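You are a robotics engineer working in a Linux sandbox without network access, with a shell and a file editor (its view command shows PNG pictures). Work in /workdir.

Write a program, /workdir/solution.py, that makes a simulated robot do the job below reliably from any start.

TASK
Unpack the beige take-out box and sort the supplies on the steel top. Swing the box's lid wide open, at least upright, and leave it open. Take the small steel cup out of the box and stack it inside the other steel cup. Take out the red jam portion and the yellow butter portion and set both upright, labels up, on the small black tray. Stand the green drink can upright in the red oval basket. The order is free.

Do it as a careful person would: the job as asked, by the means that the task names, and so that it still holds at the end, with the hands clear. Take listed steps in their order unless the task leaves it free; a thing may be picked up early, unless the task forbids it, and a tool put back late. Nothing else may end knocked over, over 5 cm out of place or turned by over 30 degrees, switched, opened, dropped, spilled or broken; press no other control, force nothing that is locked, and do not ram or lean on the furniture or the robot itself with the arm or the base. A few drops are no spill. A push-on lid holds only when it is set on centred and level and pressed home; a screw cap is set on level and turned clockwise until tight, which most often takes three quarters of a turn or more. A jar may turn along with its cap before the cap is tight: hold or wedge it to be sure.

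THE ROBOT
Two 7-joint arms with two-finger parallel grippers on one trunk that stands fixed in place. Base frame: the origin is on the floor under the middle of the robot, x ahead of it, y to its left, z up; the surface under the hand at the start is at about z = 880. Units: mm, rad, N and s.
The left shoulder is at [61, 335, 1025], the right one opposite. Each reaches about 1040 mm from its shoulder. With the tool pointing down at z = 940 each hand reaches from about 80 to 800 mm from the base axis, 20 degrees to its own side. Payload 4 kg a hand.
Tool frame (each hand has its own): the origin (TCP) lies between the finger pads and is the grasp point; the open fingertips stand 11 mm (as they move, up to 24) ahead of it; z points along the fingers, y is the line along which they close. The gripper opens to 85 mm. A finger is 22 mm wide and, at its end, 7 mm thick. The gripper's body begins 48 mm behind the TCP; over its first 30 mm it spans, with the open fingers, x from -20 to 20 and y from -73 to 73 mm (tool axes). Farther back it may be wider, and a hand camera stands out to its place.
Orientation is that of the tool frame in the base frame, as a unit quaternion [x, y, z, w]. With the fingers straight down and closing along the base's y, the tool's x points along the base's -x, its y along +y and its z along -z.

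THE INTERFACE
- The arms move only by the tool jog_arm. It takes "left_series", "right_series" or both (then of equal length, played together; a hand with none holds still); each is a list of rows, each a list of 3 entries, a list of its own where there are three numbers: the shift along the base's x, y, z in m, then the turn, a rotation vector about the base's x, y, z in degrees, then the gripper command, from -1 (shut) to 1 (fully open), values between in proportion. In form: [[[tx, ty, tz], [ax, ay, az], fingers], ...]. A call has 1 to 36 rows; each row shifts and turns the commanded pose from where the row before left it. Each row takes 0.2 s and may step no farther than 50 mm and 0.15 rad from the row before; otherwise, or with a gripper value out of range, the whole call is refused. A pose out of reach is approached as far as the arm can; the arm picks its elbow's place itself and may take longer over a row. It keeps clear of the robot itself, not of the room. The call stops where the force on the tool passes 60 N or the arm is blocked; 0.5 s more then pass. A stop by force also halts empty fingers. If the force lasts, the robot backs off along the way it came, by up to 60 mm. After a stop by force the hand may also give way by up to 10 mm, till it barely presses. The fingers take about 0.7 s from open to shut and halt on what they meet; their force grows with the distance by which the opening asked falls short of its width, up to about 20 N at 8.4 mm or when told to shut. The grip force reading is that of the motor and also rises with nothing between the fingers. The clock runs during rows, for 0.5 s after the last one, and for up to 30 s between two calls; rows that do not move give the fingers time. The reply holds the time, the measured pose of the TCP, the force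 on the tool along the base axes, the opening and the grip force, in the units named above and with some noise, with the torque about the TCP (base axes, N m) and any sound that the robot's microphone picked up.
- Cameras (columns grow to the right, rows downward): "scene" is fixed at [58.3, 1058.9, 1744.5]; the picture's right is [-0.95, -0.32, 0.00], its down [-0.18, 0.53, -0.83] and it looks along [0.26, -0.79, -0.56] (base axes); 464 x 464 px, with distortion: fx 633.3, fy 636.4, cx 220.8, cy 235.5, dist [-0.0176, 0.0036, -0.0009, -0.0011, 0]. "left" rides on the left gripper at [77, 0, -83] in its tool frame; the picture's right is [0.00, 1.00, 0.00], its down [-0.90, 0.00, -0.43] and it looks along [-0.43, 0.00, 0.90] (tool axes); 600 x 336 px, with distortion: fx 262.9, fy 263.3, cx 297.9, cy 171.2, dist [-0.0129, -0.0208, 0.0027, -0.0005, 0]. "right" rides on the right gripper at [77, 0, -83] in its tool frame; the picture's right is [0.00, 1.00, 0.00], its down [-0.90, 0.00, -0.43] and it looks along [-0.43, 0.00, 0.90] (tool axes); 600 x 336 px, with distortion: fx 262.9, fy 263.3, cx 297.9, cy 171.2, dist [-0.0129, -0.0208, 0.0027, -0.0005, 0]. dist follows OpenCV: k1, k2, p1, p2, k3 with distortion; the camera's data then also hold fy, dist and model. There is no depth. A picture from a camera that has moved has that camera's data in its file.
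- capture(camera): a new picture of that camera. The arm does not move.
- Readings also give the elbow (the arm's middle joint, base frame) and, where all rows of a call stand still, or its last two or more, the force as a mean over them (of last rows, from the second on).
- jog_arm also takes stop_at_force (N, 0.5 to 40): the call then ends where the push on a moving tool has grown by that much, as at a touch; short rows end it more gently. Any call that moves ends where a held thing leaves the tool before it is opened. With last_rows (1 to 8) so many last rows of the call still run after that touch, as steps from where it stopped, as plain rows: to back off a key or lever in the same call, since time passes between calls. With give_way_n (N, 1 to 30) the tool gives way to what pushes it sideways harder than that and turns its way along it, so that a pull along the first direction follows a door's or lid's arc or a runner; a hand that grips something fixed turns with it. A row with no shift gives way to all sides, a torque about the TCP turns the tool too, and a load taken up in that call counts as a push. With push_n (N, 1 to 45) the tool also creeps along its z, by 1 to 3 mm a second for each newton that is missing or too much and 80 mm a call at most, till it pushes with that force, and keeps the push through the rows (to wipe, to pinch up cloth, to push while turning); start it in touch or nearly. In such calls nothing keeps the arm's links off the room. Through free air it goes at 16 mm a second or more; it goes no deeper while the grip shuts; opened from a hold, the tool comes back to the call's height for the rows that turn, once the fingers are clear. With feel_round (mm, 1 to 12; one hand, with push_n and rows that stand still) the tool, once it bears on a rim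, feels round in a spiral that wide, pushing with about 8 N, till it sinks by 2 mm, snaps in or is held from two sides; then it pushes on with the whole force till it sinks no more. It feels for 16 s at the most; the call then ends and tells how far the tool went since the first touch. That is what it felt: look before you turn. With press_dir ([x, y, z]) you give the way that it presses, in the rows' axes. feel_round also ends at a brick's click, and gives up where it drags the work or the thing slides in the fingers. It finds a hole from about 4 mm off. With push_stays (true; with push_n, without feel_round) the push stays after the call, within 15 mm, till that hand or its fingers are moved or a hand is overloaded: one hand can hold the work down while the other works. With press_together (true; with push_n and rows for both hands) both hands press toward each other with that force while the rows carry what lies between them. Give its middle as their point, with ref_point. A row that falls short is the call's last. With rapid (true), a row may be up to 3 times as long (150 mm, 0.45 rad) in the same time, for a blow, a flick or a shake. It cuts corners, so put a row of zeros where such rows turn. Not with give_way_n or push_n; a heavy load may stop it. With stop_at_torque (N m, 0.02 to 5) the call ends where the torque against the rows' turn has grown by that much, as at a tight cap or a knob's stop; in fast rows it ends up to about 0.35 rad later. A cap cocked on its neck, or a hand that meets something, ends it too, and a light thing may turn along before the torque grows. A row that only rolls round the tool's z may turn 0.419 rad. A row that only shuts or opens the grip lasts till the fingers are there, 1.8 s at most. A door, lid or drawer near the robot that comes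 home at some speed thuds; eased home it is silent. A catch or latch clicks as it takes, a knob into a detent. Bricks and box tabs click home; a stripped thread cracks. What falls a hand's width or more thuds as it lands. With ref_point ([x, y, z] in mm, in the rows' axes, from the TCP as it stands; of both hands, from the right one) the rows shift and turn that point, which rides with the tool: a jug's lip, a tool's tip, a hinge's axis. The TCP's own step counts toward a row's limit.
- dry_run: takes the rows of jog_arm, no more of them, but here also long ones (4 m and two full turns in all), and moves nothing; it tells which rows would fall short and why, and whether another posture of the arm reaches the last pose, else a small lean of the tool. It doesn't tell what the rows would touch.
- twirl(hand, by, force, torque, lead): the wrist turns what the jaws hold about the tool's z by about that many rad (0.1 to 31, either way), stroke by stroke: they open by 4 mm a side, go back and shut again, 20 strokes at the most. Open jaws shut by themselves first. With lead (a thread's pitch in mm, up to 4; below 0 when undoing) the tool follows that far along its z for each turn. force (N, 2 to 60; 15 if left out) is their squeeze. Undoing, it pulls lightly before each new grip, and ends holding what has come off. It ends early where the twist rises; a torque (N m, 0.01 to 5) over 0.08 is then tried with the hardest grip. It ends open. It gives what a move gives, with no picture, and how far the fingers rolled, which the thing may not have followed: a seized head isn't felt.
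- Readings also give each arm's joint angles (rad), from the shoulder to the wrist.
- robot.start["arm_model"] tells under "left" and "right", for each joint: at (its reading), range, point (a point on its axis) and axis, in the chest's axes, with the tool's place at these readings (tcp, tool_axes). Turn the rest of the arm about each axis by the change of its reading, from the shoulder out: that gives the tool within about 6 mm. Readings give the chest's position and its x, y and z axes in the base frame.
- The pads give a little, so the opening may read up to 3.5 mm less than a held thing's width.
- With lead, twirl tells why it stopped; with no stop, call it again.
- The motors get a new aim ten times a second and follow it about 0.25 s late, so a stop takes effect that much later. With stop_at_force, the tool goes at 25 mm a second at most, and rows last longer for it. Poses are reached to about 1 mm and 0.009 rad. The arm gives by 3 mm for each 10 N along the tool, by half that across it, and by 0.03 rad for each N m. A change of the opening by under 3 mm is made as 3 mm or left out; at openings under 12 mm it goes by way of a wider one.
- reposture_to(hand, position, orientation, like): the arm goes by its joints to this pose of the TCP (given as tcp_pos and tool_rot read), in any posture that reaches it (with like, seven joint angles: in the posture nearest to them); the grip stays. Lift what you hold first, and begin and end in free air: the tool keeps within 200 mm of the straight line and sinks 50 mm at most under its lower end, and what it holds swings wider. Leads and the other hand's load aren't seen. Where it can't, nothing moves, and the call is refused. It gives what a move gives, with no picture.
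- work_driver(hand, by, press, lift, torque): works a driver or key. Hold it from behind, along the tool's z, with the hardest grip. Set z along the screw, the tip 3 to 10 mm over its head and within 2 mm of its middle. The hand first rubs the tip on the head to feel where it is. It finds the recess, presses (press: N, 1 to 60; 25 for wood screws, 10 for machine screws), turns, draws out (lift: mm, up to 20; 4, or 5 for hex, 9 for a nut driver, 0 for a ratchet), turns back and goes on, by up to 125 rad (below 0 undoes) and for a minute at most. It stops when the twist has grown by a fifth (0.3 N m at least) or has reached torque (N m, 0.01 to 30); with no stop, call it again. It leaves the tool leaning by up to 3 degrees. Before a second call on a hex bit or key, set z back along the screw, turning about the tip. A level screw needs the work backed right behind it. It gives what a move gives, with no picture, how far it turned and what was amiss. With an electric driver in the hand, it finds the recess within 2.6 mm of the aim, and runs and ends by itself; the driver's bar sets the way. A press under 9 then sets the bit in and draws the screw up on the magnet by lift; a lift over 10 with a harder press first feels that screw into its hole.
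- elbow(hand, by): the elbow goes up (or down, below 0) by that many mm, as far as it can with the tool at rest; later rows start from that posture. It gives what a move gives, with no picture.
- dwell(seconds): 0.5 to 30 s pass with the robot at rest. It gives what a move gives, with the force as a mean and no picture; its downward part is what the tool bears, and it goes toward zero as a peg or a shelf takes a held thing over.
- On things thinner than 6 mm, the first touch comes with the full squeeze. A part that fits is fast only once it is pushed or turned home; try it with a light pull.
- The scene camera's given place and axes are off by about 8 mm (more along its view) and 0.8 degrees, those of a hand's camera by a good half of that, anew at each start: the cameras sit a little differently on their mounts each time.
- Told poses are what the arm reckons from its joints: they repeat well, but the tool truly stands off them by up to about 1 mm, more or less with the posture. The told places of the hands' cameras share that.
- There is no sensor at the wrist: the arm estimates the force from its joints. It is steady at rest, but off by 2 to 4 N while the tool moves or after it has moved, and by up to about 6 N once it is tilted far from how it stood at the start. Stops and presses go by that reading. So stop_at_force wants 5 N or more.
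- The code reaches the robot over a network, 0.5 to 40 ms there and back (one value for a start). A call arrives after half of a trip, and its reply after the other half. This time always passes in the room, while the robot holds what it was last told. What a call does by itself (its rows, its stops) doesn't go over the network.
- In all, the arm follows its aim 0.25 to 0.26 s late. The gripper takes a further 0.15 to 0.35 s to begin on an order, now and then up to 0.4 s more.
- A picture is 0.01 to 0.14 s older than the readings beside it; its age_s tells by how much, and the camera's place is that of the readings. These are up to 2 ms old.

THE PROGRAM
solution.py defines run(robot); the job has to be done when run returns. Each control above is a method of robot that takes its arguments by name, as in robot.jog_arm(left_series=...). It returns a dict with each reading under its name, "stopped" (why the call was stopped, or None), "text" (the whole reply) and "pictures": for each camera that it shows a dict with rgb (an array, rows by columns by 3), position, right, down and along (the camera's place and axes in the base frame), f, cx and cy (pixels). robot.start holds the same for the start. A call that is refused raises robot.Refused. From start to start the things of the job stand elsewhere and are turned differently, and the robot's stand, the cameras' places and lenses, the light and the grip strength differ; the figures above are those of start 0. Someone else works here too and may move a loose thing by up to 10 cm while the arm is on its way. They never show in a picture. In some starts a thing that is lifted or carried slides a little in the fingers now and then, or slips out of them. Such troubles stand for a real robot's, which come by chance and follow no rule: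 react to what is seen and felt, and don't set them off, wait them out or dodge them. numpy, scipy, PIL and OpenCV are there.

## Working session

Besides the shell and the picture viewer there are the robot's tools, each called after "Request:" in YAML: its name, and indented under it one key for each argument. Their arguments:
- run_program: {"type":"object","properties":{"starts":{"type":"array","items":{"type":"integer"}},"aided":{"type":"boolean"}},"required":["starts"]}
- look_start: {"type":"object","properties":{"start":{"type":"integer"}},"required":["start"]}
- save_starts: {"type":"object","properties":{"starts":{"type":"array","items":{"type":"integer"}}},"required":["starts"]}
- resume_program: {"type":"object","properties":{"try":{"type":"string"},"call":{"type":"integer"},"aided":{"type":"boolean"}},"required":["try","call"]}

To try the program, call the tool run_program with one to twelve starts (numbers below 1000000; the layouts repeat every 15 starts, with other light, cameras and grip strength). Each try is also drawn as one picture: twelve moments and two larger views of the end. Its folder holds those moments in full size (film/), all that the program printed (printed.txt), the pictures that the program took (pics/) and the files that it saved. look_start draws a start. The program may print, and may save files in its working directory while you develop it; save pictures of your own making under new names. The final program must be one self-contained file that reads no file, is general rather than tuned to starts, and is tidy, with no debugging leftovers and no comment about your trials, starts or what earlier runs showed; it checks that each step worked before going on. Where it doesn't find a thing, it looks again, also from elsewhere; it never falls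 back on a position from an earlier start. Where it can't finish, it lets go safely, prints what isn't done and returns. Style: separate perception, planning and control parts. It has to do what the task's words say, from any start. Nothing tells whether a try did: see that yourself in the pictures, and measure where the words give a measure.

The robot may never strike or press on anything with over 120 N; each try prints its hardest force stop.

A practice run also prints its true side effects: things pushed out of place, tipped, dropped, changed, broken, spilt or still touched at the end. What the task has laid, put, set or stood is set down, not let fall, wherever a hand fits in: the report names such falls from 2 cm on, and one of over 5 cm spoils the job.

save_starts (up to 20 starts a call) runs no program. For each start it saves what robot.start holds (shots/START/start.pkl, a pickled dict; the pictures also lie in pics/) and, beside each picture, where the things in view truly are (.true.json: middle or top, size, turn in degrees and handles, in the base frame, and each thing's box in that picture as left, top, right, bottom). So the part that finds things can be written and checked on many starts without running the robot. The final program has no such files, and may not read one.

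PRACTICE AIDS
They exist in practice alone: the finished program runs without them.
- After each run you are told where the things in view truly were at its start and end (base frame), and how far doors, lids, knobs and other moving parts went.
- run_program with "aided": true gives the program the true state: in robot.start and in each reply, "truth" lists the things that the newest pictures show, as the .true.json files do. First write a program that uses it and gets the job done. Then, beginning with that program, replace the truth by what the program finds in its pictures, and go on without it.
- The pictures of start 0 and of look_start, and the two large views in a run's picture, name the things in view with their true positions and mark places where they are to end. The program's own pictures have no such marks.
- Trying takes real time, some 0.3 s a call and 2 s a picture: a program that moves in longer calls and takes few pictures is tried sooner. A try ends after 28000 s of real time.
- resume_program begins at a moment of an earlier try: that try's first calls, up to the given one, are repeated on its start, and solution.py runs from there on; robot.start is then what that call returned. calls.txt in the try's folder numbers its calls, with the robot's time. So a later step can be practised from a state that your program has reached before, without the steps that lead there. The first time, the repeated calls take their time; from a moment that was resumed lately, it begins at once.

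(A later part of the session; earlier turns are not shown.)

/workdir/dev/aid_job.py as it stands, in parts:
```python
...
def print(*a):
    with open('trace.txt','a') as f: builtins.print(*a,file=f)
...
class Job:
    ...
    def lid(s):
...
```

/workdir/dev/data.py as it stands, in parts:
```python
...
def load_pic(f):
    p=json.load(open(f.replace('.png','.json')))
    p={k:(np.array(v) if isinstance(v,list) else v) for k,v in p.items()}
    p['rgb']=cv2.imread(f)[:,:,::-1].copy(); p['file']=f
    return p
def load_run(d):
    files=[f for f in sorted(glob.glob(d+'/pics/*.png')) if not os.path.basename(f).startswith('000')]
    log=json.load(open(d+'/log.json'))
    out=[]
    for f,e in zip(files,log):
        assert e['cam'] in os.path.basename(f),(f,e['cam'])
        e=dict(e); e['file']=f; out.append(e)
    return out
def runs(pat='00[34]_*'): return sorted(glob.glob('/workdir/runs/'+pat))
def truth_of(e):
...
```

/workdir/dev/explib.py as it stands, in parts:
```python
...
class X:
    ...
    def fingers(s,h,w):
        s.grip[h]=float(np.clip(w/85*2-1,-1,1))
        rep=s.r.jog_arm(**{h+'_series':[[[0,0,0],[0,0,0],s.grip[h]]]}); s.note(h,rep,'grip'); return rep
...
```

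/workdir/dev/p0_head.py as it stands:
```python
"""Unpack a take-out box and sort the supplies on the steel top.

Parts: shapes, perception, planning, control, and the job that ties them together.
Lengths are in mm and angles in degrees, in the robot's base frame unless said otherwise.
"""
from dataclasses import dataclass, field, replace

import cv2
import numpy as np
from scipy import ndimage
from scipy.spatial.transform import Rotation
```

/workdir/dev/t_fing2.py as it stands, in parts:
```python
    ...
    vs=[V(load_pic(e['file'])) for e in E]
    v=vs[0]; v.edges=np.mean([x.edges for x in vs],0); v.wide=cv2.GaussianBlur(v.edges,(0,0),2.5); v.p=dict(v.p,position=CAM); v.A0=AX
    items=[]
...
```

```bash
cd /workdir/dev && cat > p1_shapes.py <<'E'
# ======================================================================================
# Shapes
# ======================================================================================

UP = np.array([0.0, 0.0, 1.0])
TOP_Z = 880.0
WORK_AREA = np.array([[180.0, -430.0], [960.0, 430.0]])
HANDS = ("left", "right")
SIDE = {"left": 1, "right": -1}
FULL_OPENING = 85.0

FLOOR = 4.0                   # of the box, the tray and the basket, over the top
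NESTED = 19.0                 # how much higher a cup stands inside another
BOX_HALF, BOX_HEIGHT, BOX_CORNER, BOX_WALL = np.array([75.0, 100.0]), 40.0, 23.0, 3.0
LID_DEPTH, LID_TAB = 23.0, 166.0
TRAY_HALF, TRAY_HEIGHT, TRAY_CORNER, TRAY_WALL = np.array([85.0, 55.0]), 13.0, 11.0, 7.0
BASKET_HALF, BASKET_FOOT_HALF, BASKET_HEIGHT = np.array([112.5, 77.5]), np.array([71.0, 50.0]), 43.0


@dataclass(frozen=True)
class Round:
    """A thing that is round about its axis, and how the fingers take it."""
    profile: tuple            # (height, radius) from its foot to its top
    rings: tuple              # (height, radius, where) of the edges that run round it
    grip_below_top: float     # where the pads bear, down from the top
    grip_overlap: float       # how far the fingertips reach past that place
    openings: tuple           # of the fingers as they come down round it, the roomiest first

    @property
    def height(self):
        return self.profile[-1][0]

    @property
    def width(self):
        return 2 * max(radius for _, radius in self.profile)

    def radius(self, height):
        return np.interp(height, *zip(*self.profile))


PORTION = Round(((0, 13.0), (26.0, 16.5), (26.5, 19.0), (27.8, 19.0)),
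                ((27.8, 18.9, "top"), (0, 13.0, "foot")), 0.0, 17.0, (54.0, 47.0, 43.0))
CUP = Round(((0, 21.0), (37.0, 30.6)),
            ((36.8, 30.3, "top"), (2.0, 20.0, "inside"), (0, 21.0, "foot")), 0.0, 13.0, (80.0, 72.0, 67.0))
CAN = Round(((0, 27.0), (9.0, 33.0), (107.0, 33.0), (122.0, 27.0)),
            ((122.0, 26.8, "top"), (119.0, 24.2, "top"), (107.0, 33.1, "side"), (9.0, 33.1, "side")),
            28.0, 17.0, (85.0, 76.0))
ROUND = {"jam": PORTION, "butter": PORTION, "cup": CUP, "other cup": CUP, "can": CAN}


@dataclass
class Thing:
    """Where a thing is: the middle of its foot, its turn, its axis and, of the box, the lid."""
    name: str
    foot: np.ndarray
    yaw: float = 0.0
    axis: np.ndarray = field(default_factory=UP.copy)
    lid: float = 0.0

    def to_local(self, points):
        return (points - self.foot) @ about_z(self.yaw)

    def to_base(self, points):
        return points @ about_z(self.yaw).T + self.foot

    def along(self, height):
        return self.foot + height * self.axis

    @property
    def middle(self):
        return self.along(ROUND[self.name].height / 2 if self.name in ROUND else 20.0)

    @property
    def lean(self):
        return np.degrees(np.arccos(np.clip(self.axis[2], -1, 1)))


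def about_z(angle):
    """The turn about z, for one angle or many."""
    c, s = np.cos(np.radians(angle)), np.sin(np.radians(angle))
    return np.stack([c, -s, 0 * c, s, c, 0 * c, 0 * c, 0 * c, 0 * c + 1], -1).reshape(np.shape(angle) + (3, 3))


def unit(v):
    return v / np.maximum(np.linalg.norm(v, axis=-1, keepdims=True), 1e-9)


HINGE = np.array([BOX_HALF[0], 0.0, BOX_HEIGHT])


def lid_axes(angle):
    """The lid's axes in the box's frame, as columns: out from the hinge, sideways, into its hollow."""
    c, s = np.cos(np.radians(angle)), np.sin(np.radians(angle))
    return np.stack([-c, 0 * c, s, 0 * c, 0 * c + 1, 0 * c, s, 0 * c, c], -1).reshape(np.shape(angle) + (3, 3))


def tip_depth(opening):
    """How far the fingertips stand ahead of the TCP at this opening."""
    return 11.0 + np.sqrt(57.0 ** 2 - (opening / 2 - 6.0) ** 2) - np.sqrt(57.0 ** 2 - 36.5 ** 2)


def circle_points(radius, z, count):
    """A closed ring of points; the radius may be a pair, for an oval."""
    angle = np.linspace(0, 2 * np.pi, count + 1)
    return np.column_stack([np.stack([np.cos(angle), np.sin(angle)], 1) * radius, np.full(count + 1, z)])


def outline_points(half, corner, z, count):
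    """A closed ring of evenly spaced points on a rectangle with rounded corners."""
    angle = np.radians(np.arange(4)[:, None] * 90 + np.linspace(0, 90, 7))
    quadrant = np.array([[1, 1], [-1, 1], [-1, -1], [1, -1]])[:, None]
    path = (quadrant * (half - corner) + corner * np.stack([np.cos(angle), np.sin(angle)], -1)).reshape(-1, 2)
    path = np.vstack([path, path[:1]])
    run = np.concatenate([[0], np.cumsum(np.linalg.norm(np.diff(path, axis=0), axis=1))])
    at = np.linspace(0, run[-1], count + 1)
    return np.column_stack([np.interp(at, run, path[:, 0]), np.interp(at, run, path[:, 1]), np.full(count + 1, z)])


def block_points(xs, ys, zs, spacing):
    """Points on the surface of a block; the spacing may differ along its three axes."""
    axes = [np.linspace(lo, hi, max(2, int(np.ceil(abs(hi - lo) / gap)) + 1))
            for (lo, hi), gap in zip((xs, ys, zs), np.broadcast_to(spacing, 3))]
    grid = np.stack(np.meshgrid(*axes, indexing="ij"), -1)
    inner = np.zeros(grid.shape[:3], bool)
    inner[1:-1, 1:-1, 1:-1] = True
    return grid[~inner]


def round_points(thing, count=16):
    """Points on a round thing."""
    shape = ROUND[thing.name]
    heights = np.union1d(np.linspace(0, shape.height, 5), [height for height, _ in shape.profile])
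    rings = np.concatenate([circle_points(shape.radius(height), height, count) for height in heights])
    return Rotation.align_vectors([thing.axis], [UP])[0].apply(rings) + thing.foot


def outline_distance(xy, half, corner):
    """Signed distance to a rectangle with rounded corners."""
    q = np.abs(xy) - (half - corner)
    return np.linalg.norm(np.maximum(q, 0), axis=-1) + np.minimum(q.max(-1), 0) - corner


def oval_distance(xy, half):
    """Signed distance to an oval; exact on its line and near enough off it."""
    xy = np.abs(xy) + 1e-3
    size = np.linalg.norm(xy / half, axis=-1)
    return size * (size - 1) / np.linalg.norm(xy / half ** 2, axis=-1)


def floor_margin(vessel, points):
    """How far inside the floor of the box, the tray or the basket these points lie, seen from above."""
    xy = vessel.to_local(points)[..., :2]
    if vessel.name == "basket":
        return -oval_distance(xy, BASKET_FOOT_HALF)
    if vessel.name == "tray":
        return -outline_distance(xy, TRAY_HALF, TRAY_CORNER) - TRAY_WALL
    return -outline_distance(xy, BOX_HALF, BOX_CORNER) - BOX_WALL


E
cat > p2_see.py <<'E'
# ======================================================================================
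# Perception
# ======================================================================================
# A thing is found by drawing guesses of its edges and coloured patches into the pictures and
# keeping the guess that the pictures bear out best.

def ramp(value, low, high):
    return np.clip((value - low) / (high - low), 0, 1)


def edge_field(rgb):
    """Edge strength against the local contrast, times the cosine and sine of twice its angle."""
    r, g, b = np.moveaxis(rgb, 2, 0)
    smooth = cv2.GaussianBlur(np.dstack([(r + g + b) / 3, r - g, (r + g) / 2 - b]), (0, 0), 0.7)
    gx = cv2.Scharr(smooth, cv2.CV_32F, 1, 0, scale=1 / 32)
    gy = cv2.Scharr(smooth, cv2.CV_32F, 0, 1, scale=1 / 32)
    xx, yy, xy = [cv2.GaussianBlur(part.sum(2), (0, 0), 0.6) for part in (gx * gx, gy * gy, gx * gy)]
    strength = np.sqrt(xx + yy)
    around = cv2.GaussianBlur(strength, (0, 0), 3.5)
    weight = np.clip((strength - around) / (around + 1.0), 0, 1.2) / (xx + yy + 1e-6)
    return np.dstack([(xx - yy) * weight, 2 * xy * weight])


def colour_maps(rgb):
    """How much each pixel has each of the colours that matter, from 0 to 1."""
    hue, saturation, value = np.moveaxis(cv2.cvtColor(cv2.GaussianBlur(rgb, (0, 0), 0.7) / 255, cv2.COLOR_RGB2HSV), 2, 0)

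    def near(middle, spread):
        return ramp(np.abs((hue - middle + 180) % 360 - 180), spread + 8, spread) * ramp(value, 0.05, 0.1)

    maps = {"red": near(357, 14) * ramp(saturation, 0.32, 0.48),
            "yellow": near(47, 10) * ramp(saturation, 0.42, 0.56),
            "green": near(102, 34) * ramp(saturation, 0.16, 0.3),
            "beige": near(42, 14) * ramp(saturation, 0.07, 0.14) * ramp(saturation, 0.62, 0.5),
            "grey": ramp(saturation, 0.25, 0.1),
            "dark": ramp(np.log(value + 0.02), np.log(0.7), np.log(0.08))}
    return {name: image.astype(np.float32) for name, image in maps.items()}


def lookup(image, pixels):
    """The image's values at an array of pixels that has one row for each guess."""
    return cv2.remap(image, np.ascontiguousarray(pixels, np.float32), None, cv2.INTER_LINEAR)


def edge_match(edges, pixels):
    """For each piece of the drawn lines, its middle, its length and how well an edge runs along it."""
    middles, (du, dv) = (pixels[:, 1:] + pixels[:, :-1]) / 2, np.moveaxis(np.diff(pixels, axis=1), 2, 0)
    squared = du * du + dv * dv + 1e-6
    found = lookup(edges, middles)
    return middles, np.sqrt(squared), (found[..., 0] * (dv * dv - du * du) - found[..., 1] * 2 * du * dv) / squared


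def climb(score, guess, spread, count=120, rounds=12):
    """The best guess near this one, by the cross-entropy method; score(guesses, rough) rates them."""
    random = np.random.default_rng(0)
    guess, spread = np.array(guess, float), np.diag(np.square(spread, dtype=float))
    for turn in range(rounds):
        guesses = random.multivariate_normal(guess, spread, count)
        guesses[0] = guess
        best = guesses[np.argsort(-score(guesses, turn < rounds / 3))[:count // 8]]
        guess, spread = best.mean(0), np.atleast_2d(np.cov(best.T)) + 0.2 * spread
    return guess


class Camera:
    """A hand's camera. It learns its colour cast, and how it sits on its mount from the open fingers."""

    MOUNT_SPREAD = np.array([4.0, 4.0, 4.0, 0.4, 0.4, 0.4])

    def __init__(self, picture, tool):
        self.lens = np.array([[picture["f"], 0, picture["cx"]], [0, picture["fy"], picture["cy"]], [0, 0, 1]])
        size = picture["rgb"].shape[1::-1]
        self.unbend = cv2.initUndistortRectifyMap(self.lens, np.array(picture["dist"], float), None, self.lens,
                                                  size, cv2.CV_32FC1)
        self.valid = cv2.remap(np.ones(size[::-1], np.uint8), *self.unbend, cv2.INTER_NEAREST)
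        self.told_eye = (picture["position"] - tool[0]) @ tool[1]
        self.told_axes = tool[1].T @ np.stack([picture[key] for key in ("right", "down", "along")], 1)
        self.eye, self.axes = self.told_eye, self.told_axes
        self.finger_edges, self.finger_pictures = 0.0, 0
        self.balance = self.grey_balance(picture["rgb"])

    @staticmethod
    def grey_balance(rgb):
        pixels = rgb[::3, ::3].reshape(-1, 3).astype(float)
        pixels = pixels[(pixels.min(1) > 50) & (pixels.max(1) < 235) & (pixels.min(1) > 0.78 * pixels.max(1))]
        return (1 / np.median(pixels / pixels.mean(1, keepdims=True), axis=0)).astype(np.float32)

    def straighten(self, rgb):
        rgb = cv2.remap(rgb.astype(np.float32), *self.unbend, cv2.INTER_CUBIC, borderMode=cv2.BORDER_REPLICATE)
        return np.clip(np.where(rgb.min(2, keepdims=True) > 235, rgb, rgb * self.balance), 0, 255)

    def pixels(self, points, eye=None, axes=None):
        """Where points of the tool frame show, for the camera as it sits or for many guesses of that."""
        eye, axes = (self.eye, self.axes) if eye is None else (eye[:, None], axes)
        seen = (points - eye) @ axes @ self.lens.T
        return seen[..., :2] / np.maximum(seen[..., 2:], 1.0)

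    def learn_mount(self, edges):
        """Takes the edges of one more picture with fully open fingers."""
        self.finger_edges, self.finger_pictures = self.finger_edges + edges, self.finger_pictures + 1
        sharp = self.finger_edges / self.finger_pictures
        blurred = cv2.GaussianBlur(sharp, (0, 0), 2.5)
        ends = [((-7, 0, 10.1), (7, 0, 10.1), 10), ((-10.1, 0, 7), (-10.1, 0, -22), 12),
                ((10, 1.5, 9.1), (10, 6, 9.1), 6), ((11, 7, 8), (11, 7, -25), 12), ((11, 1.9, 7), (11, 1.9, -25), 12),
                ((11, 2.5, -26.7), (11, 6, -26.7), 5), ((7, 13.9, -6), (7, 13.9, -24), 8)]
        lines = [(np.linspace(a, b, count + 1) + [0, 42.55, 0]) * [1, side, 1] for a, b, count in ends for side in (1, -1)]

        def seat(errors):
            turns = Rotation.from_rotvec(errors[:, 3:], degrees=True).as_matrix()
            return self.told_eye + errors[:, :3], turns @ self.told_axes

        def score(errors, rough):
            eyes, axes = seat(errors)
            match = [edge_match(blurred if rough else sharp, self.pixels(line, eyes, axes))[2] for line in lines]
            return np.hstack(match).mean(1) - 0.004 * ((errors / self.MOUNT_SPREAD) ** 2).sum(1)

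        eyes, axes = seat(climb(score, np.zeros(6), self.MOUNT_SPREAD, 400, 22)[None])
        self.eye, self.axes = eyes[0], axes[0]

    def clear_of_hand(self, opening, held=None):
        """The pixels that neither the fingers nor the points of a held thing hide."""
        inner, tip = opening / 2, tip_depth(opening)
        parts = [block_points((-11, 11), (inner, inner + 7.5), (tip - 38, tip), 99),
                 block_points((-8, 8), (inner + 7, inner + 14), (tip - 50, tip - 12), 99),
                 np.vstack([block_points((-15, 15), (inner - 2, inner + 22), (tip - 50, tip - 38), 99),
                            block_points((-15, 15), (8, 68), (-62, -55), 99)])]
        parts = parts + [part * [1, -1, 1] for part in parts] + ([] if held is None else [held])
        clear = self.valid.copy()
        for part in parts:
            cv2.fillConvexPoly(clear, cv2.convexHull(self.pixels(part).astype(np.int32)), 0)
        return cv2.erode(clear, np.ones((7, 7), np.uint8), borderValue=0).astype(np.float32)


class View:
    """One picture, made ready for rating guesses."""

    def __init__(self, camera, rgb, tool, opening):
        self.camera, self.tool, self.opening = camera, tool, opening
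        rgb = camera.straighten(rgb)
        self.edges, self.colours = edge_field(rgb), colour_maps(rgb)
        self.blurred_edges = 2 * cv2.GaussianBlur(self.edges, (0, 0), 2.5)
        self.clear = camera.clear_of_hand(opening)

    @property
    def eye(self):
        return self.tool[0] + self.tool[1] @ self.camera.eye

    def pixels(self, origins, axes, points):
        """Where the same points show when they are put into each of many frames."""
        project = self.camera.lens @ (self.tool[1] @ self.camera.axes).T
        maps = np.concatenate([project @ axes, ((origins - self.eye) @ project.T)[..., None]], -1)
        seen = maps.reshape(-1, 4).astype(np.float32) @ np.column_stack([points, np.ones(len(points))]).T.astype(np.float32)
        u, v, depth = np.moveaxis(seen.reshape(len(origins), 3, -1), 1, 0)
        ahead = depth > 20
        depth = np.where(ahead, depth, np.float32(1))
        return np.stack([np.where(ahead, u / depth, np.float32(-999)), v / depth], -1)


class Evidence:
    """Sums how well the views bear out the lines and patches drawn for each of many guesses."""

    def __init__(self, rough):
        self.rough = rough
        self.sums = {}

    def add(self, key, values, weights):
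        total = self.sums.setdefault(key, [0.0, 0.0])
        total[0] = total[0] + (values * weights).sum(1)
        total[1] = total[1] + weights.sum(1)

    def line(self, view, origins, axes, points, shown=1.0):
        middles, lengths, match = edge_match(view.blurred_edges if self.rough else view.edges,
                                             view.pixels(origins, axes, points))
        self.add("edges", match, shown * lookup(view.clear, middles) * np.minimum(lengths / 3, 1))

    def patch(self, key, view, origins, axes, points, colour, shown=1.0):
        pixels = view.pixels(origins, axes, points)
        self.add(key, lookup(view.colours[colour], pixels), shown * lookup(view.clear, pixels))

    def mean(self, key, doubt, expected=0.0):
        """The mean of what was seen, drawn toward the expected value where little was."""
        total, weight = self.sums[key]
        return (total + doubt * expected) / (weight + doubt)


def middles_of(points):
    return (points[1:] + points[:-1]) / 2


def rate_basket(views, feet, yaws, rough):
    found, axes = Evidence(rough), about_z(yaws)
    for view in views:
        found.line(view, feet, axes, circle_points(BASKET_HALF, BASKET_HEIGHT, 48))
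        found.patch("in", view, feet, axes, circle_points(BASKET_HALF - 7, BASKET_HEIGHT, 20), "red")
        found.patch("out", view, feet, axes, circle_points(BASKET_HALF + 7, BASKET_HEIGHT, 20), "red")
    return 0.5 * found.mean("edges", 12) + 0.7 * (found.mean("in", 4) - found.mean("out", 2))


def rate_tray(views, feet, yaws, rough):
    found, axes = Evidence(rough), about_z(yaws)
    rim, inner, outer = [outline_points(TRAY_HALF + grown, max(TRAY_CORNER + grown, 1), TRAY_HEIGHT, count)
                         for grown, count in ((0, 56), (-4, 24), (5, 24))]
    for view in views:
        found.line(view, feet, axes, rim)
        found.patch("in", view, feet, axes, inner, "dark")
        found.patch("out", view, feet, axes, outer, "dark")
    dark = found.mean("in", 4)
    return found.mean("edges", 14) + 0.6 * np.minimum(dark - found.mean("out", 4), 0.4) + np.minimum(dark - 0.45, 0)


def rate_box(views, feet, yaws, lids, rough):
    found, axes, swing = Evidence(rough), about_z(yaws), lid_axes(lids)
    hinges, lid_frames = feet + axes @ HINGE, axes @ swing
    rim = outline_points(BOX_HALF - 1, BOX_CORNER, BOX_HEIGHT, 64)
    lid_rim, lid_top = [outline_points(BOX_HALF - 0.5, BOX_CORNER, z, 40) + [BOX_HALF[0], 0, 0] for z in (1.0, LID_DEPTH - 1)]
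    inner = outline_points(BOX_HALF - 6, BOX_CORNER, BOX_HEIGHT, 24)
    lid_inner = outline_points(BOX_HALF - 6, BOX_CORNER, LID_DEPTH / 2, 16) + [BOX_HALF[0], 0, 0]
    normals = unit(np.cross(np.diff(lid_rim, axis=0), UP))
    for view in views:
        eye = np.einsum("ni,nij->nj", view.eye - hinges, lid_frames)[:, None]
        points = (middles_of(rim) - HINGE) @ swing
        share = (LID_DEPTH / 2 - points[..., 2:]) / (eye[..., 2:] - points[..., 2:] + 1e-6)
        crossing = (points + share * (eye - points))[..., :2] - [BOX_HALF[0], 0]
        hidden = (share[..., 0] > 0) & (share[..., 0] < 1) & (np.abs(crossing) < BOX_HALF).all(-1)
        facing = eye[:, 0] @ normals.T > (middles_of(lid_rim) * normals).sum(1)
        found.line(view, feet, axes, rim, ~hidden)
        found.line(view, hinges, lid_frames, lid_rim, facing | (eye[..., 2] < 0))
        found.line(view, hinges, lid_frames, lid_top, facing ^ (eye[..., 2] > LID_DEPTH))
        found.patch("in", view, feet, axes, inner, "beige")
        found.patch("in", view, hinges, lid_frames, lid_inner, "beige")
    return 1.5 * found.mean("edges", 25) + 0.8 * found.mean("in", 4) - 0.4


def rate_round(name, views, feet, axes, rough):
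    """Rates guesses of a round thing. Each is drawn in a frame whose x points to the camera's side."""
    shape, found = ROUND[name], Evidence(rough)
    low, high = shape.profile[1:3] if shape is CAN else shape.profile[:2]
    slope = (high[1] - low[1]) / (high[0] - low[0])
    for view in views:
        height = ((view.eye - feet) * axes).sum(1)[:, None]
        toward = view.eye - feet - height * axes
        away = np.linalg.norm(toward, axis=1)[:, None] + 1e-6
        frames = np.stack([unit(toward), np.cross(axes, unit(toward)), axes], -1)
        limb = (low[1] + slope * (height - low[0])) / away
        for z, radius, where in shape.rings:
            ring = circle_points(radius, z, 32)
            x, y = middles_of(ring)[:, :2].T
            shown = x / radius > limb
            if where == "top":
                shown = shown | (height > z)
            elif where == "foot":
                shown = 0.5 * (shown | (height < z))
            elif where == "inside":
                share = (shape.height - z) / np.maximum(height - z, 1e-6)
                shown = 0.5 * ((share < 1) & (np.hypot(x + share * (away - x), y - share * y) < shape.width / 2 - 1))
            elif shape is CAN and z > shape.height / 2:
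                shown = shown | (height - z > 0.4 * (away - x))
            found.line(view, feet, frames, ring, shown)
        flank = np.linspace([low[1], 0, low[0]], [high[1], 0, high[0]], 17 if shape is CAN else 7)
        for side in (1, -1):
            turned = frames @ about_z(side * np.degrees(np.arccos(np.clip(limb[:, 0], -1, 1))))
            found.line(view, feet, turned, flank, np.abs(limb) < 0.95)
            if shape is CAN:
                found.patch("out", view, feet, turned, np.linspace([39, 0, 50], [39, 0, 100], 4), "green", limb < 0.9)
        if shape is CAN:
            band = np.concatenate([circle_points(33.0, z, 16)[[14, 15, 0, 1, 2]] for z in (50, 74, 94, 101)])
            found.patch("in", view, feet, frames, band, "green", ramp(band[:, 0] / 33 - limb, 0, 0.3))
            found.patch("out", view, feet, frames, circle_points(20.0, shape.height, 6), "green", height > shape.height)
        elif shape is PORTION:
            colour, up = LABEL[name], height > shape.height
            found.patch("in", view, feet, frames, circle_points(15.5, shape.height, 12), colour, up)
            found.patch("out", view, feet, frames, circle_points(23.0, shape.height, 12), colour, up)
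        else:
            for colour in LABEL.values():
                found.patch("out", view, feet, frames, circle_points(24.0, shape.height, 8), colour)
    if shape is CAN:
        return found.mean("edges", 25) + 0.6 * (found.mean("in", 4, 0.3) - found.mean("out", 4))
    if shape is PORTION:
        return 0.6 * found.mean("edges", 10) + 0.6 * (found.mean("in", 3) - found.mean("out", 3))
    return 1.4 * found.mean("edges", 12) - found.mean("out", 4)


LABEL = {"jam": "red", "butter": "yellow"}
E
cat > build.py <<'E'
import sys
def source(parts): return ''.join(open('/workdir/dev/'+p).read() for p in parts)
E
cat > t_see.py <<'E'
from data import *
import time
for p in('p0_head.py','p1_shapes.py','p2_see.py'): exec(compile(open('/workdir/dev/'+p).read(),p,'exec'))
CAM=np.array([77.1,0,-82.4]); _t=np.radians(25.48); AX=np.array([[0,1,0],[-np.cos(_t),0,-np.sin(_t)],[-np.sin(_t),0,np.cos(_t)]]).T
def tool_of(p):
    A=np.stack([p['right'],p['down'],p['along']],1); R=A@AX.T
    u,_,vt=np.linalg.svd(R); R=u@vt
    return p['position']-R@CAM,R
def things_of(e):
    T=truth_of(e); out={}
    for n,t in T.items():
        if n=='lid':
            p=np.array(t['pivot']); ax=t['axis']; yaw=np.degrees(np.arctan2(-ax[0],ax[1]))
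            out['box']=Thing('box',p-about_z(yaw)@[75,0,40],yaw,lid=t['now'])
        elif n!='box': out[n]=Thing(n,np.array([*t['centre'][:2],t['foot_top_z'][0]],float),t['yaw'])
    return out
def load(d):
    cams={}; out=[]
    L=load_run(d)
    for h in HANDS:
        p=load_pic(f'{d}/pics/000_{h}.png'); cams[h]=Camera(p,tool_of(p)); v=View(cams[h],p['rgb'],tool_of(p),85.); cams[h].learn_mount(v.edges); v.p=p
        out.append((v,'survey',{}))
    for e in L:
        if e['cam']=='scene': continue
        p=load_pic(e['file']); w=e['readings'][e['cam']+'_width']
        v=View(cams[e['cam']],p['rgb'],tool_of(p),w); v.p=p
        if w>84.5 and cams[e['cam']].finger_pictures<6: cams[e['cam']].learn_mount(v.edges)
        out.append((v,e['tag'],things_of(e)))
    return out
E
cat > t1.py <<'E'
from t_see import *
t=time.time(); L=load('/workdir/runs/004_start8'); print(time.time()-t)
ims=[]
for v,tag,T in L:
    if tag in('held can','near jam','held jam','lid1','far cup','held cup'):
        im=v.camera.straighten(v.p['rgb'])**.6*9; im[v.clear<.5]+=np.array([0,60,0]); 
        c=v.colours; ims.append(np.hstack([im,255*np.dstack([c['red']+c['yellow']+.4*c['beige'],c['green']+c['yellow']+.4*c['beige'],c['dark']]),np.dstack([np.linalg.norm(v.edges,axis=2)*255]*3)]))
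cv2.imwrite('/tmp/m.png',cv2.resize(np.clip(np.vstack(ims),0,255).astype(np.uint8)[:,:,::-1],None,fx=.8,fy=.8,interpolation=cv2.INTER_AREA))
E
python3 t1.py
```

```text
2.8393609523773193
```

View /tmp/m.png

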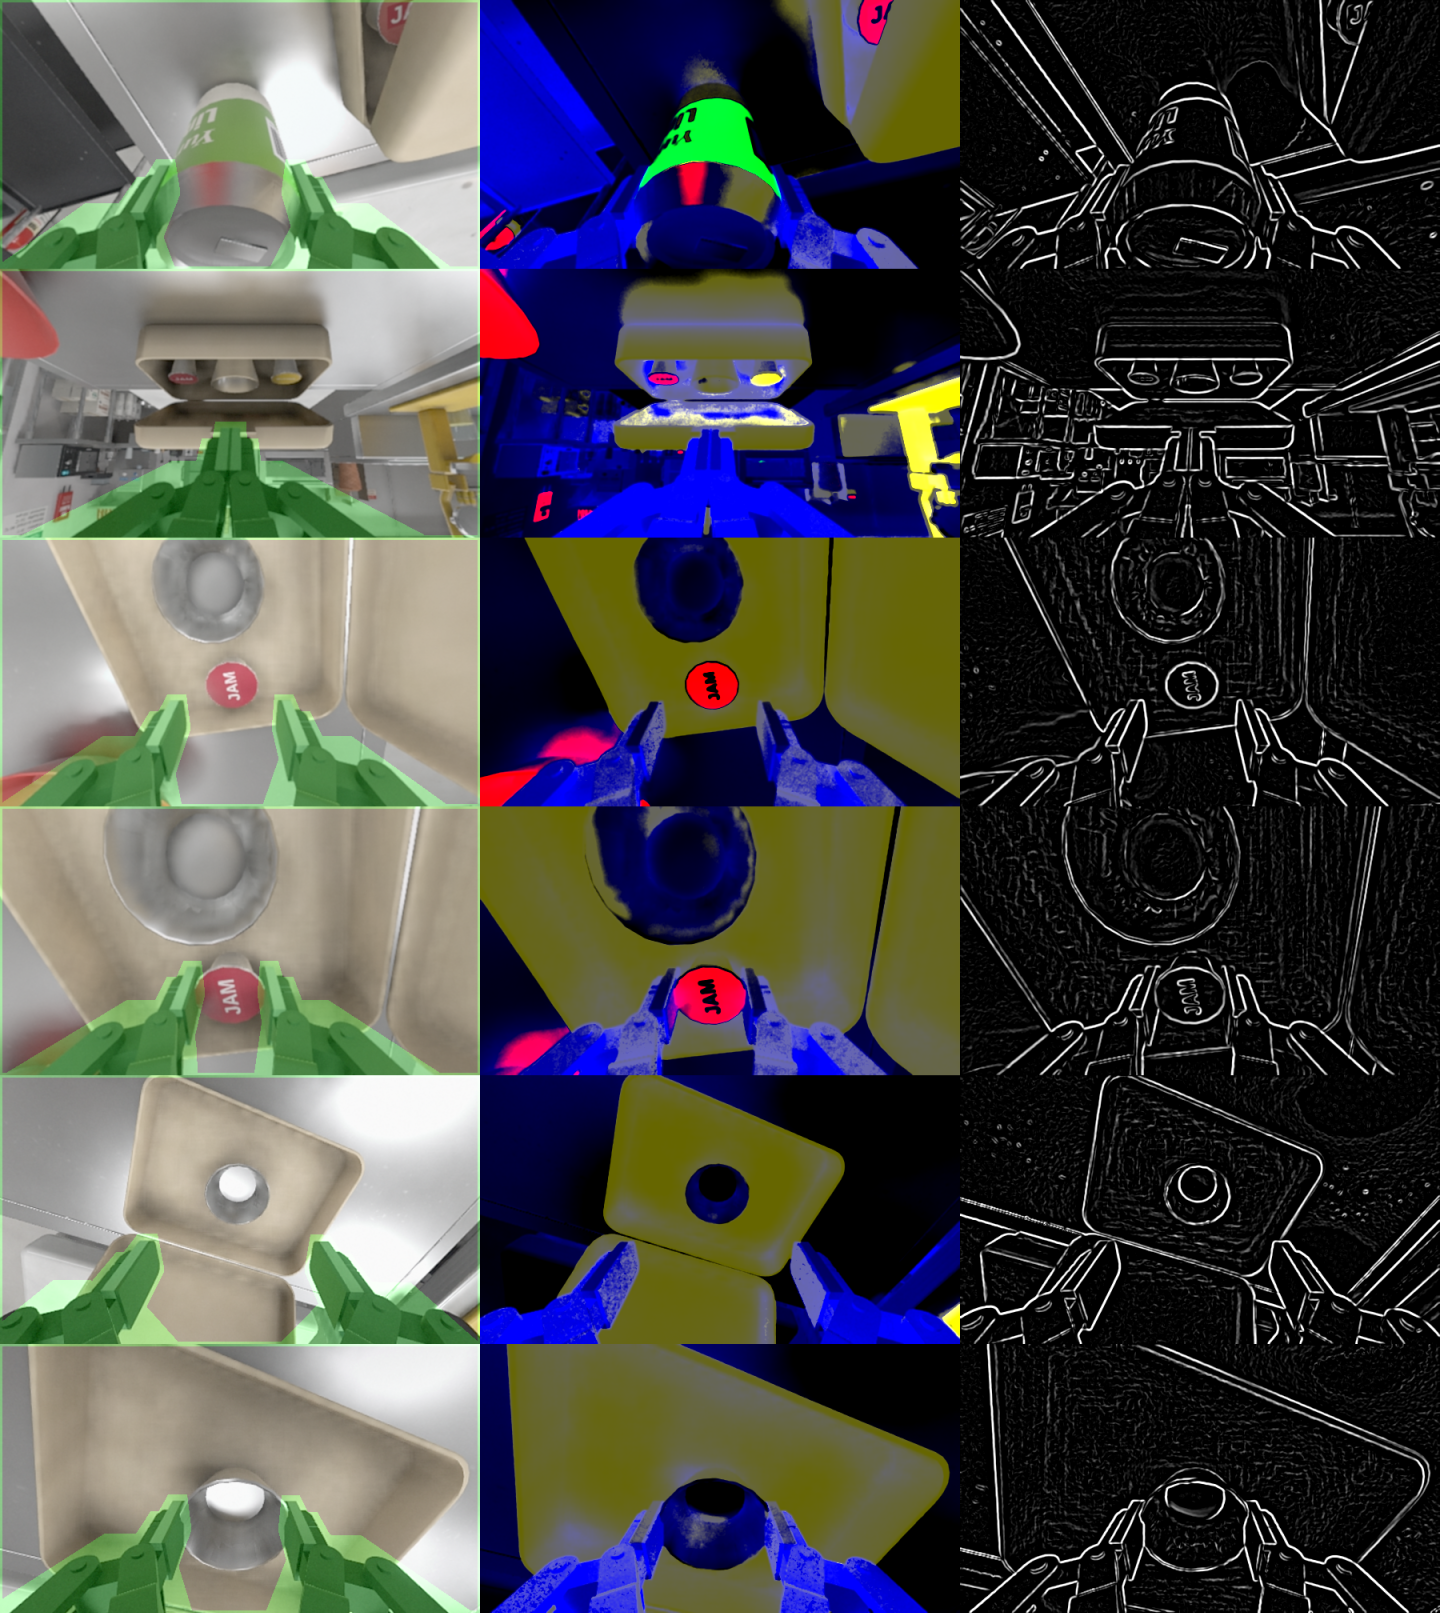

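```bash
cd /workdir/dev && cat > p2b_find.py <<'E'
def rate_standing(name, views, guesses, floor_at, rough):
    """Rates guesses [x, y, yaw, lid] of a thing that stands on its foot."""
    feet = np.column_stack([guesses[:, :2], floor_at(guesses[:, :2])])
    if name in ROUND:
        return rate_round(name, views, feet, np.broadcast_to(UP, feet.shape), rough)
    if name == "box":
        return rate_box(views, feet, guesses[:, 2], guesses[:, 3], rough)
    return (rate_tray if name == "tray" else rate_basket)(views, feet, guesses[:, 2], rough)


def grid(*axes):
    return np.stack(np.meshgrid(*axes, indexing="ij"), -1).reshape(-1, len(axes))


def shows_colour(views, places, offsets, colour):
    """For each place, the most that any view shows of the colour at the offsets round it."""
    axes = np.broadcast_to(np.eye(3), (len(places), 3, 3))
    return np.max([lookup(view.colours[colour], view.pixels(places, axes, offsets)).mean(1) for view in views], axis=0)


def in_sight(views, places):
    """For each place, whether any view shows it."""
    axes = np.broadcast_to(np.eye(3), (len(places), 3, 3))
    return np.any([lookup(view.clear, view.pixels(places, axes, np.zeros((1, 3))))[:, 0] > 0.5 for view in views], axis=0)


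def in_batches(function, guesses, size=4000):
    return np.concatenate([function(guesses[first:first + size]) for first in range(0, len(guesses), size)])


def search(score, guesses, spread, tries=5):
    """Climbs from the best few of many guesses; gives the summits with their scores, the best first."""
    rough, summits = in_batches(lambda part: score(part, True), guesses), []
    for _ in range(tries):
        if not np.isfinite(rough.max()):
            break
        start = guesses[rough.argmax()]
        rough[(np.abs(guesses - start) <= 2.5 * spread).all(1)] = -np.inf
        summit = climb(score, start, spread)
        summits.append((float(score(summit[None], False)[0]), summit))
    return sorted(summits, key=lambda pair: -pair[0])


HINTS = {"box": ("beige", circle_points(45.0, BOX_HEIGHT, 8), 0.45),
         "basket": ("red", circle_points(55.0, BASKET_HEIGHT, 8), 0.3),
         "tray": ("dark", circle_points(35.0, TRAY_HEIGHT, 8), 0.15),
         "jam": ("red", circle_points(13.0, PORTION.height, 8), 0.3),
         "butter": ("yellow", circle_points(13.0, PORTION.height, 8), 0.3)}


def find_standing(name, views, area, floor_at, yaws, lids):
    """The likeliest places of a standing thing in an area, as (score, thing), the best first."""
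    distance = min(np.linalg.norm(view.eye - np.clip(view.eye, [*area[0], TOP_Z], [*area[1], TOP_Z + 40])) for view in views)
    step = np.clip(distance / 55, 2.0, 5.0) * (1 if name in ROUND else 1.6 if name == "tray" else 2.2)
    places = grid(*[np.arange(low, high + step, step) for low, high in area.T])
    places = np.column_stack([places, floor_at(places)])
    if name in HINTS:
        colour, offsets, least = HINTS[name]
        places = places[in_batches(lambda part: shows_colour(views, part, offsets, colour), places) > least]
    spread = [step, step]
    guesses = places[:, :2]
    if name not in ROUND:
        turn = 0.9 * step
        extra = [np.arange(yaws[0], yaws[1] + 1e-6, turn)] + ([lids] if name == "box" else [])
        spread = spread + [turn, 8.0][:len(extra)]
        guesses = grid(np.arange(len(places)), *extra)
        guesses = np.column_stack([places[guesses[:, 0].astype(int), :2], guesses[:, 1:]])
    if not len(guesses):
        return []
    summits = search(lambda part, rough: rate_standing(name, views, part, floor_at, rough), guesses, np.array(spread))
    return [(score, standing_thing(name, guess, floor_at)) for score, guess in summits]


def standing_thing(name, guess, floor_at):
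    yaw, lid = [*guess[2:], 0.0, 0.0][:2]
    return Thing(name, np.array([*guess[:2], floor_at(guess[None, :2])[0]]), yaw, lid=lid)


E
sed -i "s/'p2_see.py'):/'p2_see.py','p2b_find.py'):/" t_see.py
cat > t2.py <<'E'
from t_see import *
flat=lambda xy: np.full(len(xy),TOP_Z)
for d in runs()[int(sys.argv[1])::2]:
    L=load(d); vs=[v for v,tag,T in L if tag=='survey']; T={}
    for v,tag,t in L:
        if tag=='survey': T.update(t)
    s=d[-7:]
    for n in('box','basket','tray','can','other cup'):
        t=time.time(); r=find_standing(n,vs,WORK_AREA,flat,(-90,90),[25.,70,115]); t=time.time()-t
        sc,b=r[0]; second=max([x for x,o in r if np.linalg.norm(o.foot-b.foot)>15],default=-1)
        e=b.foot-T[n].foot; dy=(b.yaw-T[n].yaw+90)%180-90 if n not in ROUND else 0
        s+=f' | {n[:3]} {sc:.2f}/{second:.2f} e{e[0]:.0f},{e[1]:.0f},{dy:.0f}'+(f' l{b.lid:.0f}' if n=='box' else '')+f' {t:.0f}s'
    print(s,flush=True)
E
export OMP_NUM_THREADS=1 OPENBLAS_NUM_THREADS=1; (timeout 550 python3 t2.py 0 > /tmp/a0 2>&1 & timeout 550 python3 t2.py 1 > /tmp/a1 2>&1; wait); cat /tmp/a0 /tmp/a1
```

```text
_start0 | box 1.11/-1.00 e0,2,0 l24 2s | bas 1.03/0.45 e-1,1,0 0s | tra 0.92/0.72 e-1,0,-0 4s | can 0.98/0.31 e-1,1,0 2s | oth 0.58/0.38 e-2,2,0 1s
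_start3 | box 1.15/0.77 e1,-2,-0 l24 2s | bas 1.07/0.45 e-1,-0,-0 0s | tra 1.05/0.78 e-1,-1,-0 4s | can 0.90/-1.00 e-2,-2,0 2s | oth 0.67/0.30 e-1,-1,0 1s
_start1 | box 1.17/0.45 e0,-2,0 l24 2s | bas 1.06/0.40 e-0,-2,0 0s | tra 0.79/0.75 e-2,-2,-0 4s | can 0.97/0.30 e-0,-2,0 2s | oth 0.67/0.34 e-1,-2,0 1s
start12 | box 1.08/0.72 e-1,-1,0 l24 2s | bas 1.09/0.34 e-3,-0,-0 0s | tra 0.97/0.45 e-3,-1,0 4s | can 0.91/0.31 e-2,-1,0 2s | oth 0.85/0.33 e-3,-1,0 1s
start14 | box 1.02/0.48 e0,-1,-0 l24 2s | bas 1.07/-1.00 e-1,-1,1 0s | tra 0.95/0.60 e-2,-1,-0 4s | can 1.06/0.31 e-1,-1,0 2s | oth 0.77/0.29 e-1,-1,0 1s
_start3 | box 1.20/0.79 e1,-2,-0 l24 2s | bas 1.09/0.46 e-1,-0,-0 0s | tra 1.03/0.78 e-1,-1,0 3s | can 0.92/-1.00 e-2,-1,0 2s | oth 0.67/0.29 e-1,-2,0 1s
_start5 | box 1.15/0.68 e-1,-0,0 l24 2s | bas 1.08/-1.00 e-3,-0,0 0s | tra 0.99/0.54 e-3,-1,-0 4s | can 1.04/-1.00 e-2,-1,0 2s | oth 0.70/0.43 e-3,-1,0 1s
_start8 | box 1.08/0.54 e2,2,0 l24 2s | bas 1.07/0.44 e0,2,-0 0s | tra 0.95/0.59 e-1,1,1 4s | can 0.96/0.36 e1,2,0 2s | oth 0.77/0.47 e-0,2,0 1s
start10 | box 1.16/0.52 e-1,-1,-0 l24 2s | bas 1.08/0.39 e-2,-0,0 0s | tra 0.95/0.58 e-2,-1,0 5s | can 0.97/0.46 e-1,0,0 2s | oth 0.64/0.46 e-3,-0,0 1s
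_start6 | box 1.10/0.72 e-0,-1,0 l24 2s | bas 1.08/0.38 e-2,1,0 0s | tra 1.07/0.52 e-3,-0,1 4s | can 1.06/-1.00 e-2,1,0 2s | oth 0.53/0.31 e-3,0,0 1s
start11 | box 1.11/0.72 e2,0,0 l24 2s | bas 1.09/-1.00 e-0,-0,-0 0s | tra 0.96/0.54 e-0,-1,-0 4s | can 0.97/-1.00 e0,-0,0 2s | oth 0.81/0.32 e-0,-1,0 1s
start13 | box 1.01/-1.00 e-0,-0,-0 l24 2s | bas 1.01/-1.00 e-1,-1,1 0s | tra 0.89/0.44 e-4,-1,0 4s | can 0.95/-1.00 e-1,-1,0 2s | oth 0.66/0.29 e-4,0,0 1s
_start2 | box 1.15/-1.00 e1,2,0 l24 2s | bas 1.04/0.47 e-0,1,0 0s | tra 1.07/0.73 e-1,1,1 4s | can 1.00/-1.00 e0,1,0 2s | oth 0.40/0.26 e1,3,0 1s
_start4 | box 1.09/0.62 e2,-2,0 l24 2s | bas 1.03/0.42 e0,1,-0 0s | tra 0.83/0.70 e-1,-2,-0 4s | can 0.96/-1.00 e1,2,0 2s | oth 0.69/0.35 e-0,-1,0 1s
_start7 | box 1.10/0.71 e0,-0,0 l24 2s | bas 1.05/-1.00 e-2,-0,0 0s | tra 1.06/0.60 e-2,-1,0 4s | can 0.92/0.49 e-1,-0,0 2s | oth 0.64/0.50 e-2,-0,0 1s
_start9 | box 1.05/-1.00 e-0,-1,0 l24 2s | bas 1.02/0.40 e-2,-1,-0 0s | tra 0.74/0.45 e-2,-2,0 3s | can 0.90/0.27 e-1,-1,0 1s | oth 0.66/0.31 e-2,-1,0 1s
```

```bash
cd /workdir/dev && cat > t3.py <<'E'
from t_see import *
flat=lambda xy: np.full(len(xy),TOP_Z)
def draw(v,t,col,im):
    if t.name in ROUND:
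        sh=ROUND[t.name]; R=Rotation.align_vectors([t.axis],[UP])[0].as_matrix(); L=[circle_points(r,z,32) for z,r,_ in sh.rings]
    else:
        R=about_z(t.yaw); L=[{'tray':outline_points(TRAY_HALF,11,13,60),'box':outline_points(BOX_HALF,23,40,60),'basket':circle_points(BASKET_HALF,43,48)}[t.name]]
        if t.name=='box': L.append((outline_points(BOX_HALF,23,0,60)+[75,0,0])@lid_axes(t.lid).T+HINGE)
    for P in L:
        cv2.polylines(im,[(v.pixels(t.foot[None],R[None],P)[0]*8).astype(np.int32)],False,col,1,cv2.LINE_AA,3)
if __name__=='__main__':
  rows=[]
  for d in ('004_start1','004_start4','004_start7','004_start2'):
    L=load('/workdir/runs/'+d); vs=[v for v,tag,T in L if tag=='survey']
    ims=[v.camera.straighten(v.p['rgb']).astype(np.uint8).copy() for v in vs]
    for n in('tray','other cup'):
        r=find_standing(n,vs,WORK_AREA,flat,(-90,90),[25.,70,115])
        print(d,n,[(round(s,2),np.round(t.foot[:2]).tolist(),round(t.yaw)) for s,t in r])
        for k,(s,t) in enumerate(r[:3]):
            for v,im in zip(vs,ims): draw(v,t,[(0,255,0),(255,0,255),(0,200,255)][k],im)
    rows.append(np.hstack([ims[0],ims[2],ims[5]]))
  cv2.imwrite('/tmp/m.png',np.vstack(rows)[:,:,::-1])
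E
python3 t3.py
```

```text
004_start1 tray [(0.79, [334.0, 76.0], -6), (0.78, [334.0, 76.0], -6), (0.75, [184.0, -278.0], 90), (0.74, [184.0, -278.0], -90), (0.49, [310.0, 78.0], -6)]
004_start1 other cup [(0.67, [461.0, 223.0], 0), (0.34, [690.0, -193.0], 0), (0.3, [773.0, -384.0], 0), (0.28, [216.0, -317.0], 0), (0.18, [795.0, -424.0], 0)]
004_start4 tray [(0.83, [536.0, 201.0], 29), (0.7, [173.0, -275.0], -91), (0.51, [521.0, -335.0], 1), (0.48, [548.0, 242.0], -61), (0.46, [455.0, -335.0], 1)]
004_start4 other cup [(0.69, [311.0, 177.0], 0), (0.35, [783.0, -403.0], 0), (0.29, [697.0, -197.0], 0), (0.25, [785.0, 360.0], 0), (0.24, [768.0, 360.0], 0)]
004_start7 tray [(1.06, [415.0, 54.0], 81), (0.6, [182.0, 277.0], 91), (0.59, [390.0, 88.0], -9), (0.59, [182.0, 277.0], -89), (0.52, [182.0, -278.0], 90)]
004_start7 other cup [(0.64, [480.0, 238.0], 0), (0.5, [796.0, 401.0], 0), (0.5, [798.0, 405.0], 0), (0.5, [798.0, 405.0], 0), (0.43, [784.0, 386.0], 0)]
004_start2 tray [(1.07, [333.0, 35.0], -79), (1.07, [333.0, 35.0], -79), (1.07, [333.0, 35.0], -79), (0.73, [298.0, 59.0], 11), (0.52, [309.0, 0.0], 10)]
004_start2 other cup [(0.4, [696.0, 254.0], 0), (0.26, [704.0, -173.0], 0), (0.23, [576.0, 306.0], 0), (0.22, [553.0, 305.0], 0), (0.21, [616.0, 305.0], 0)]
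```

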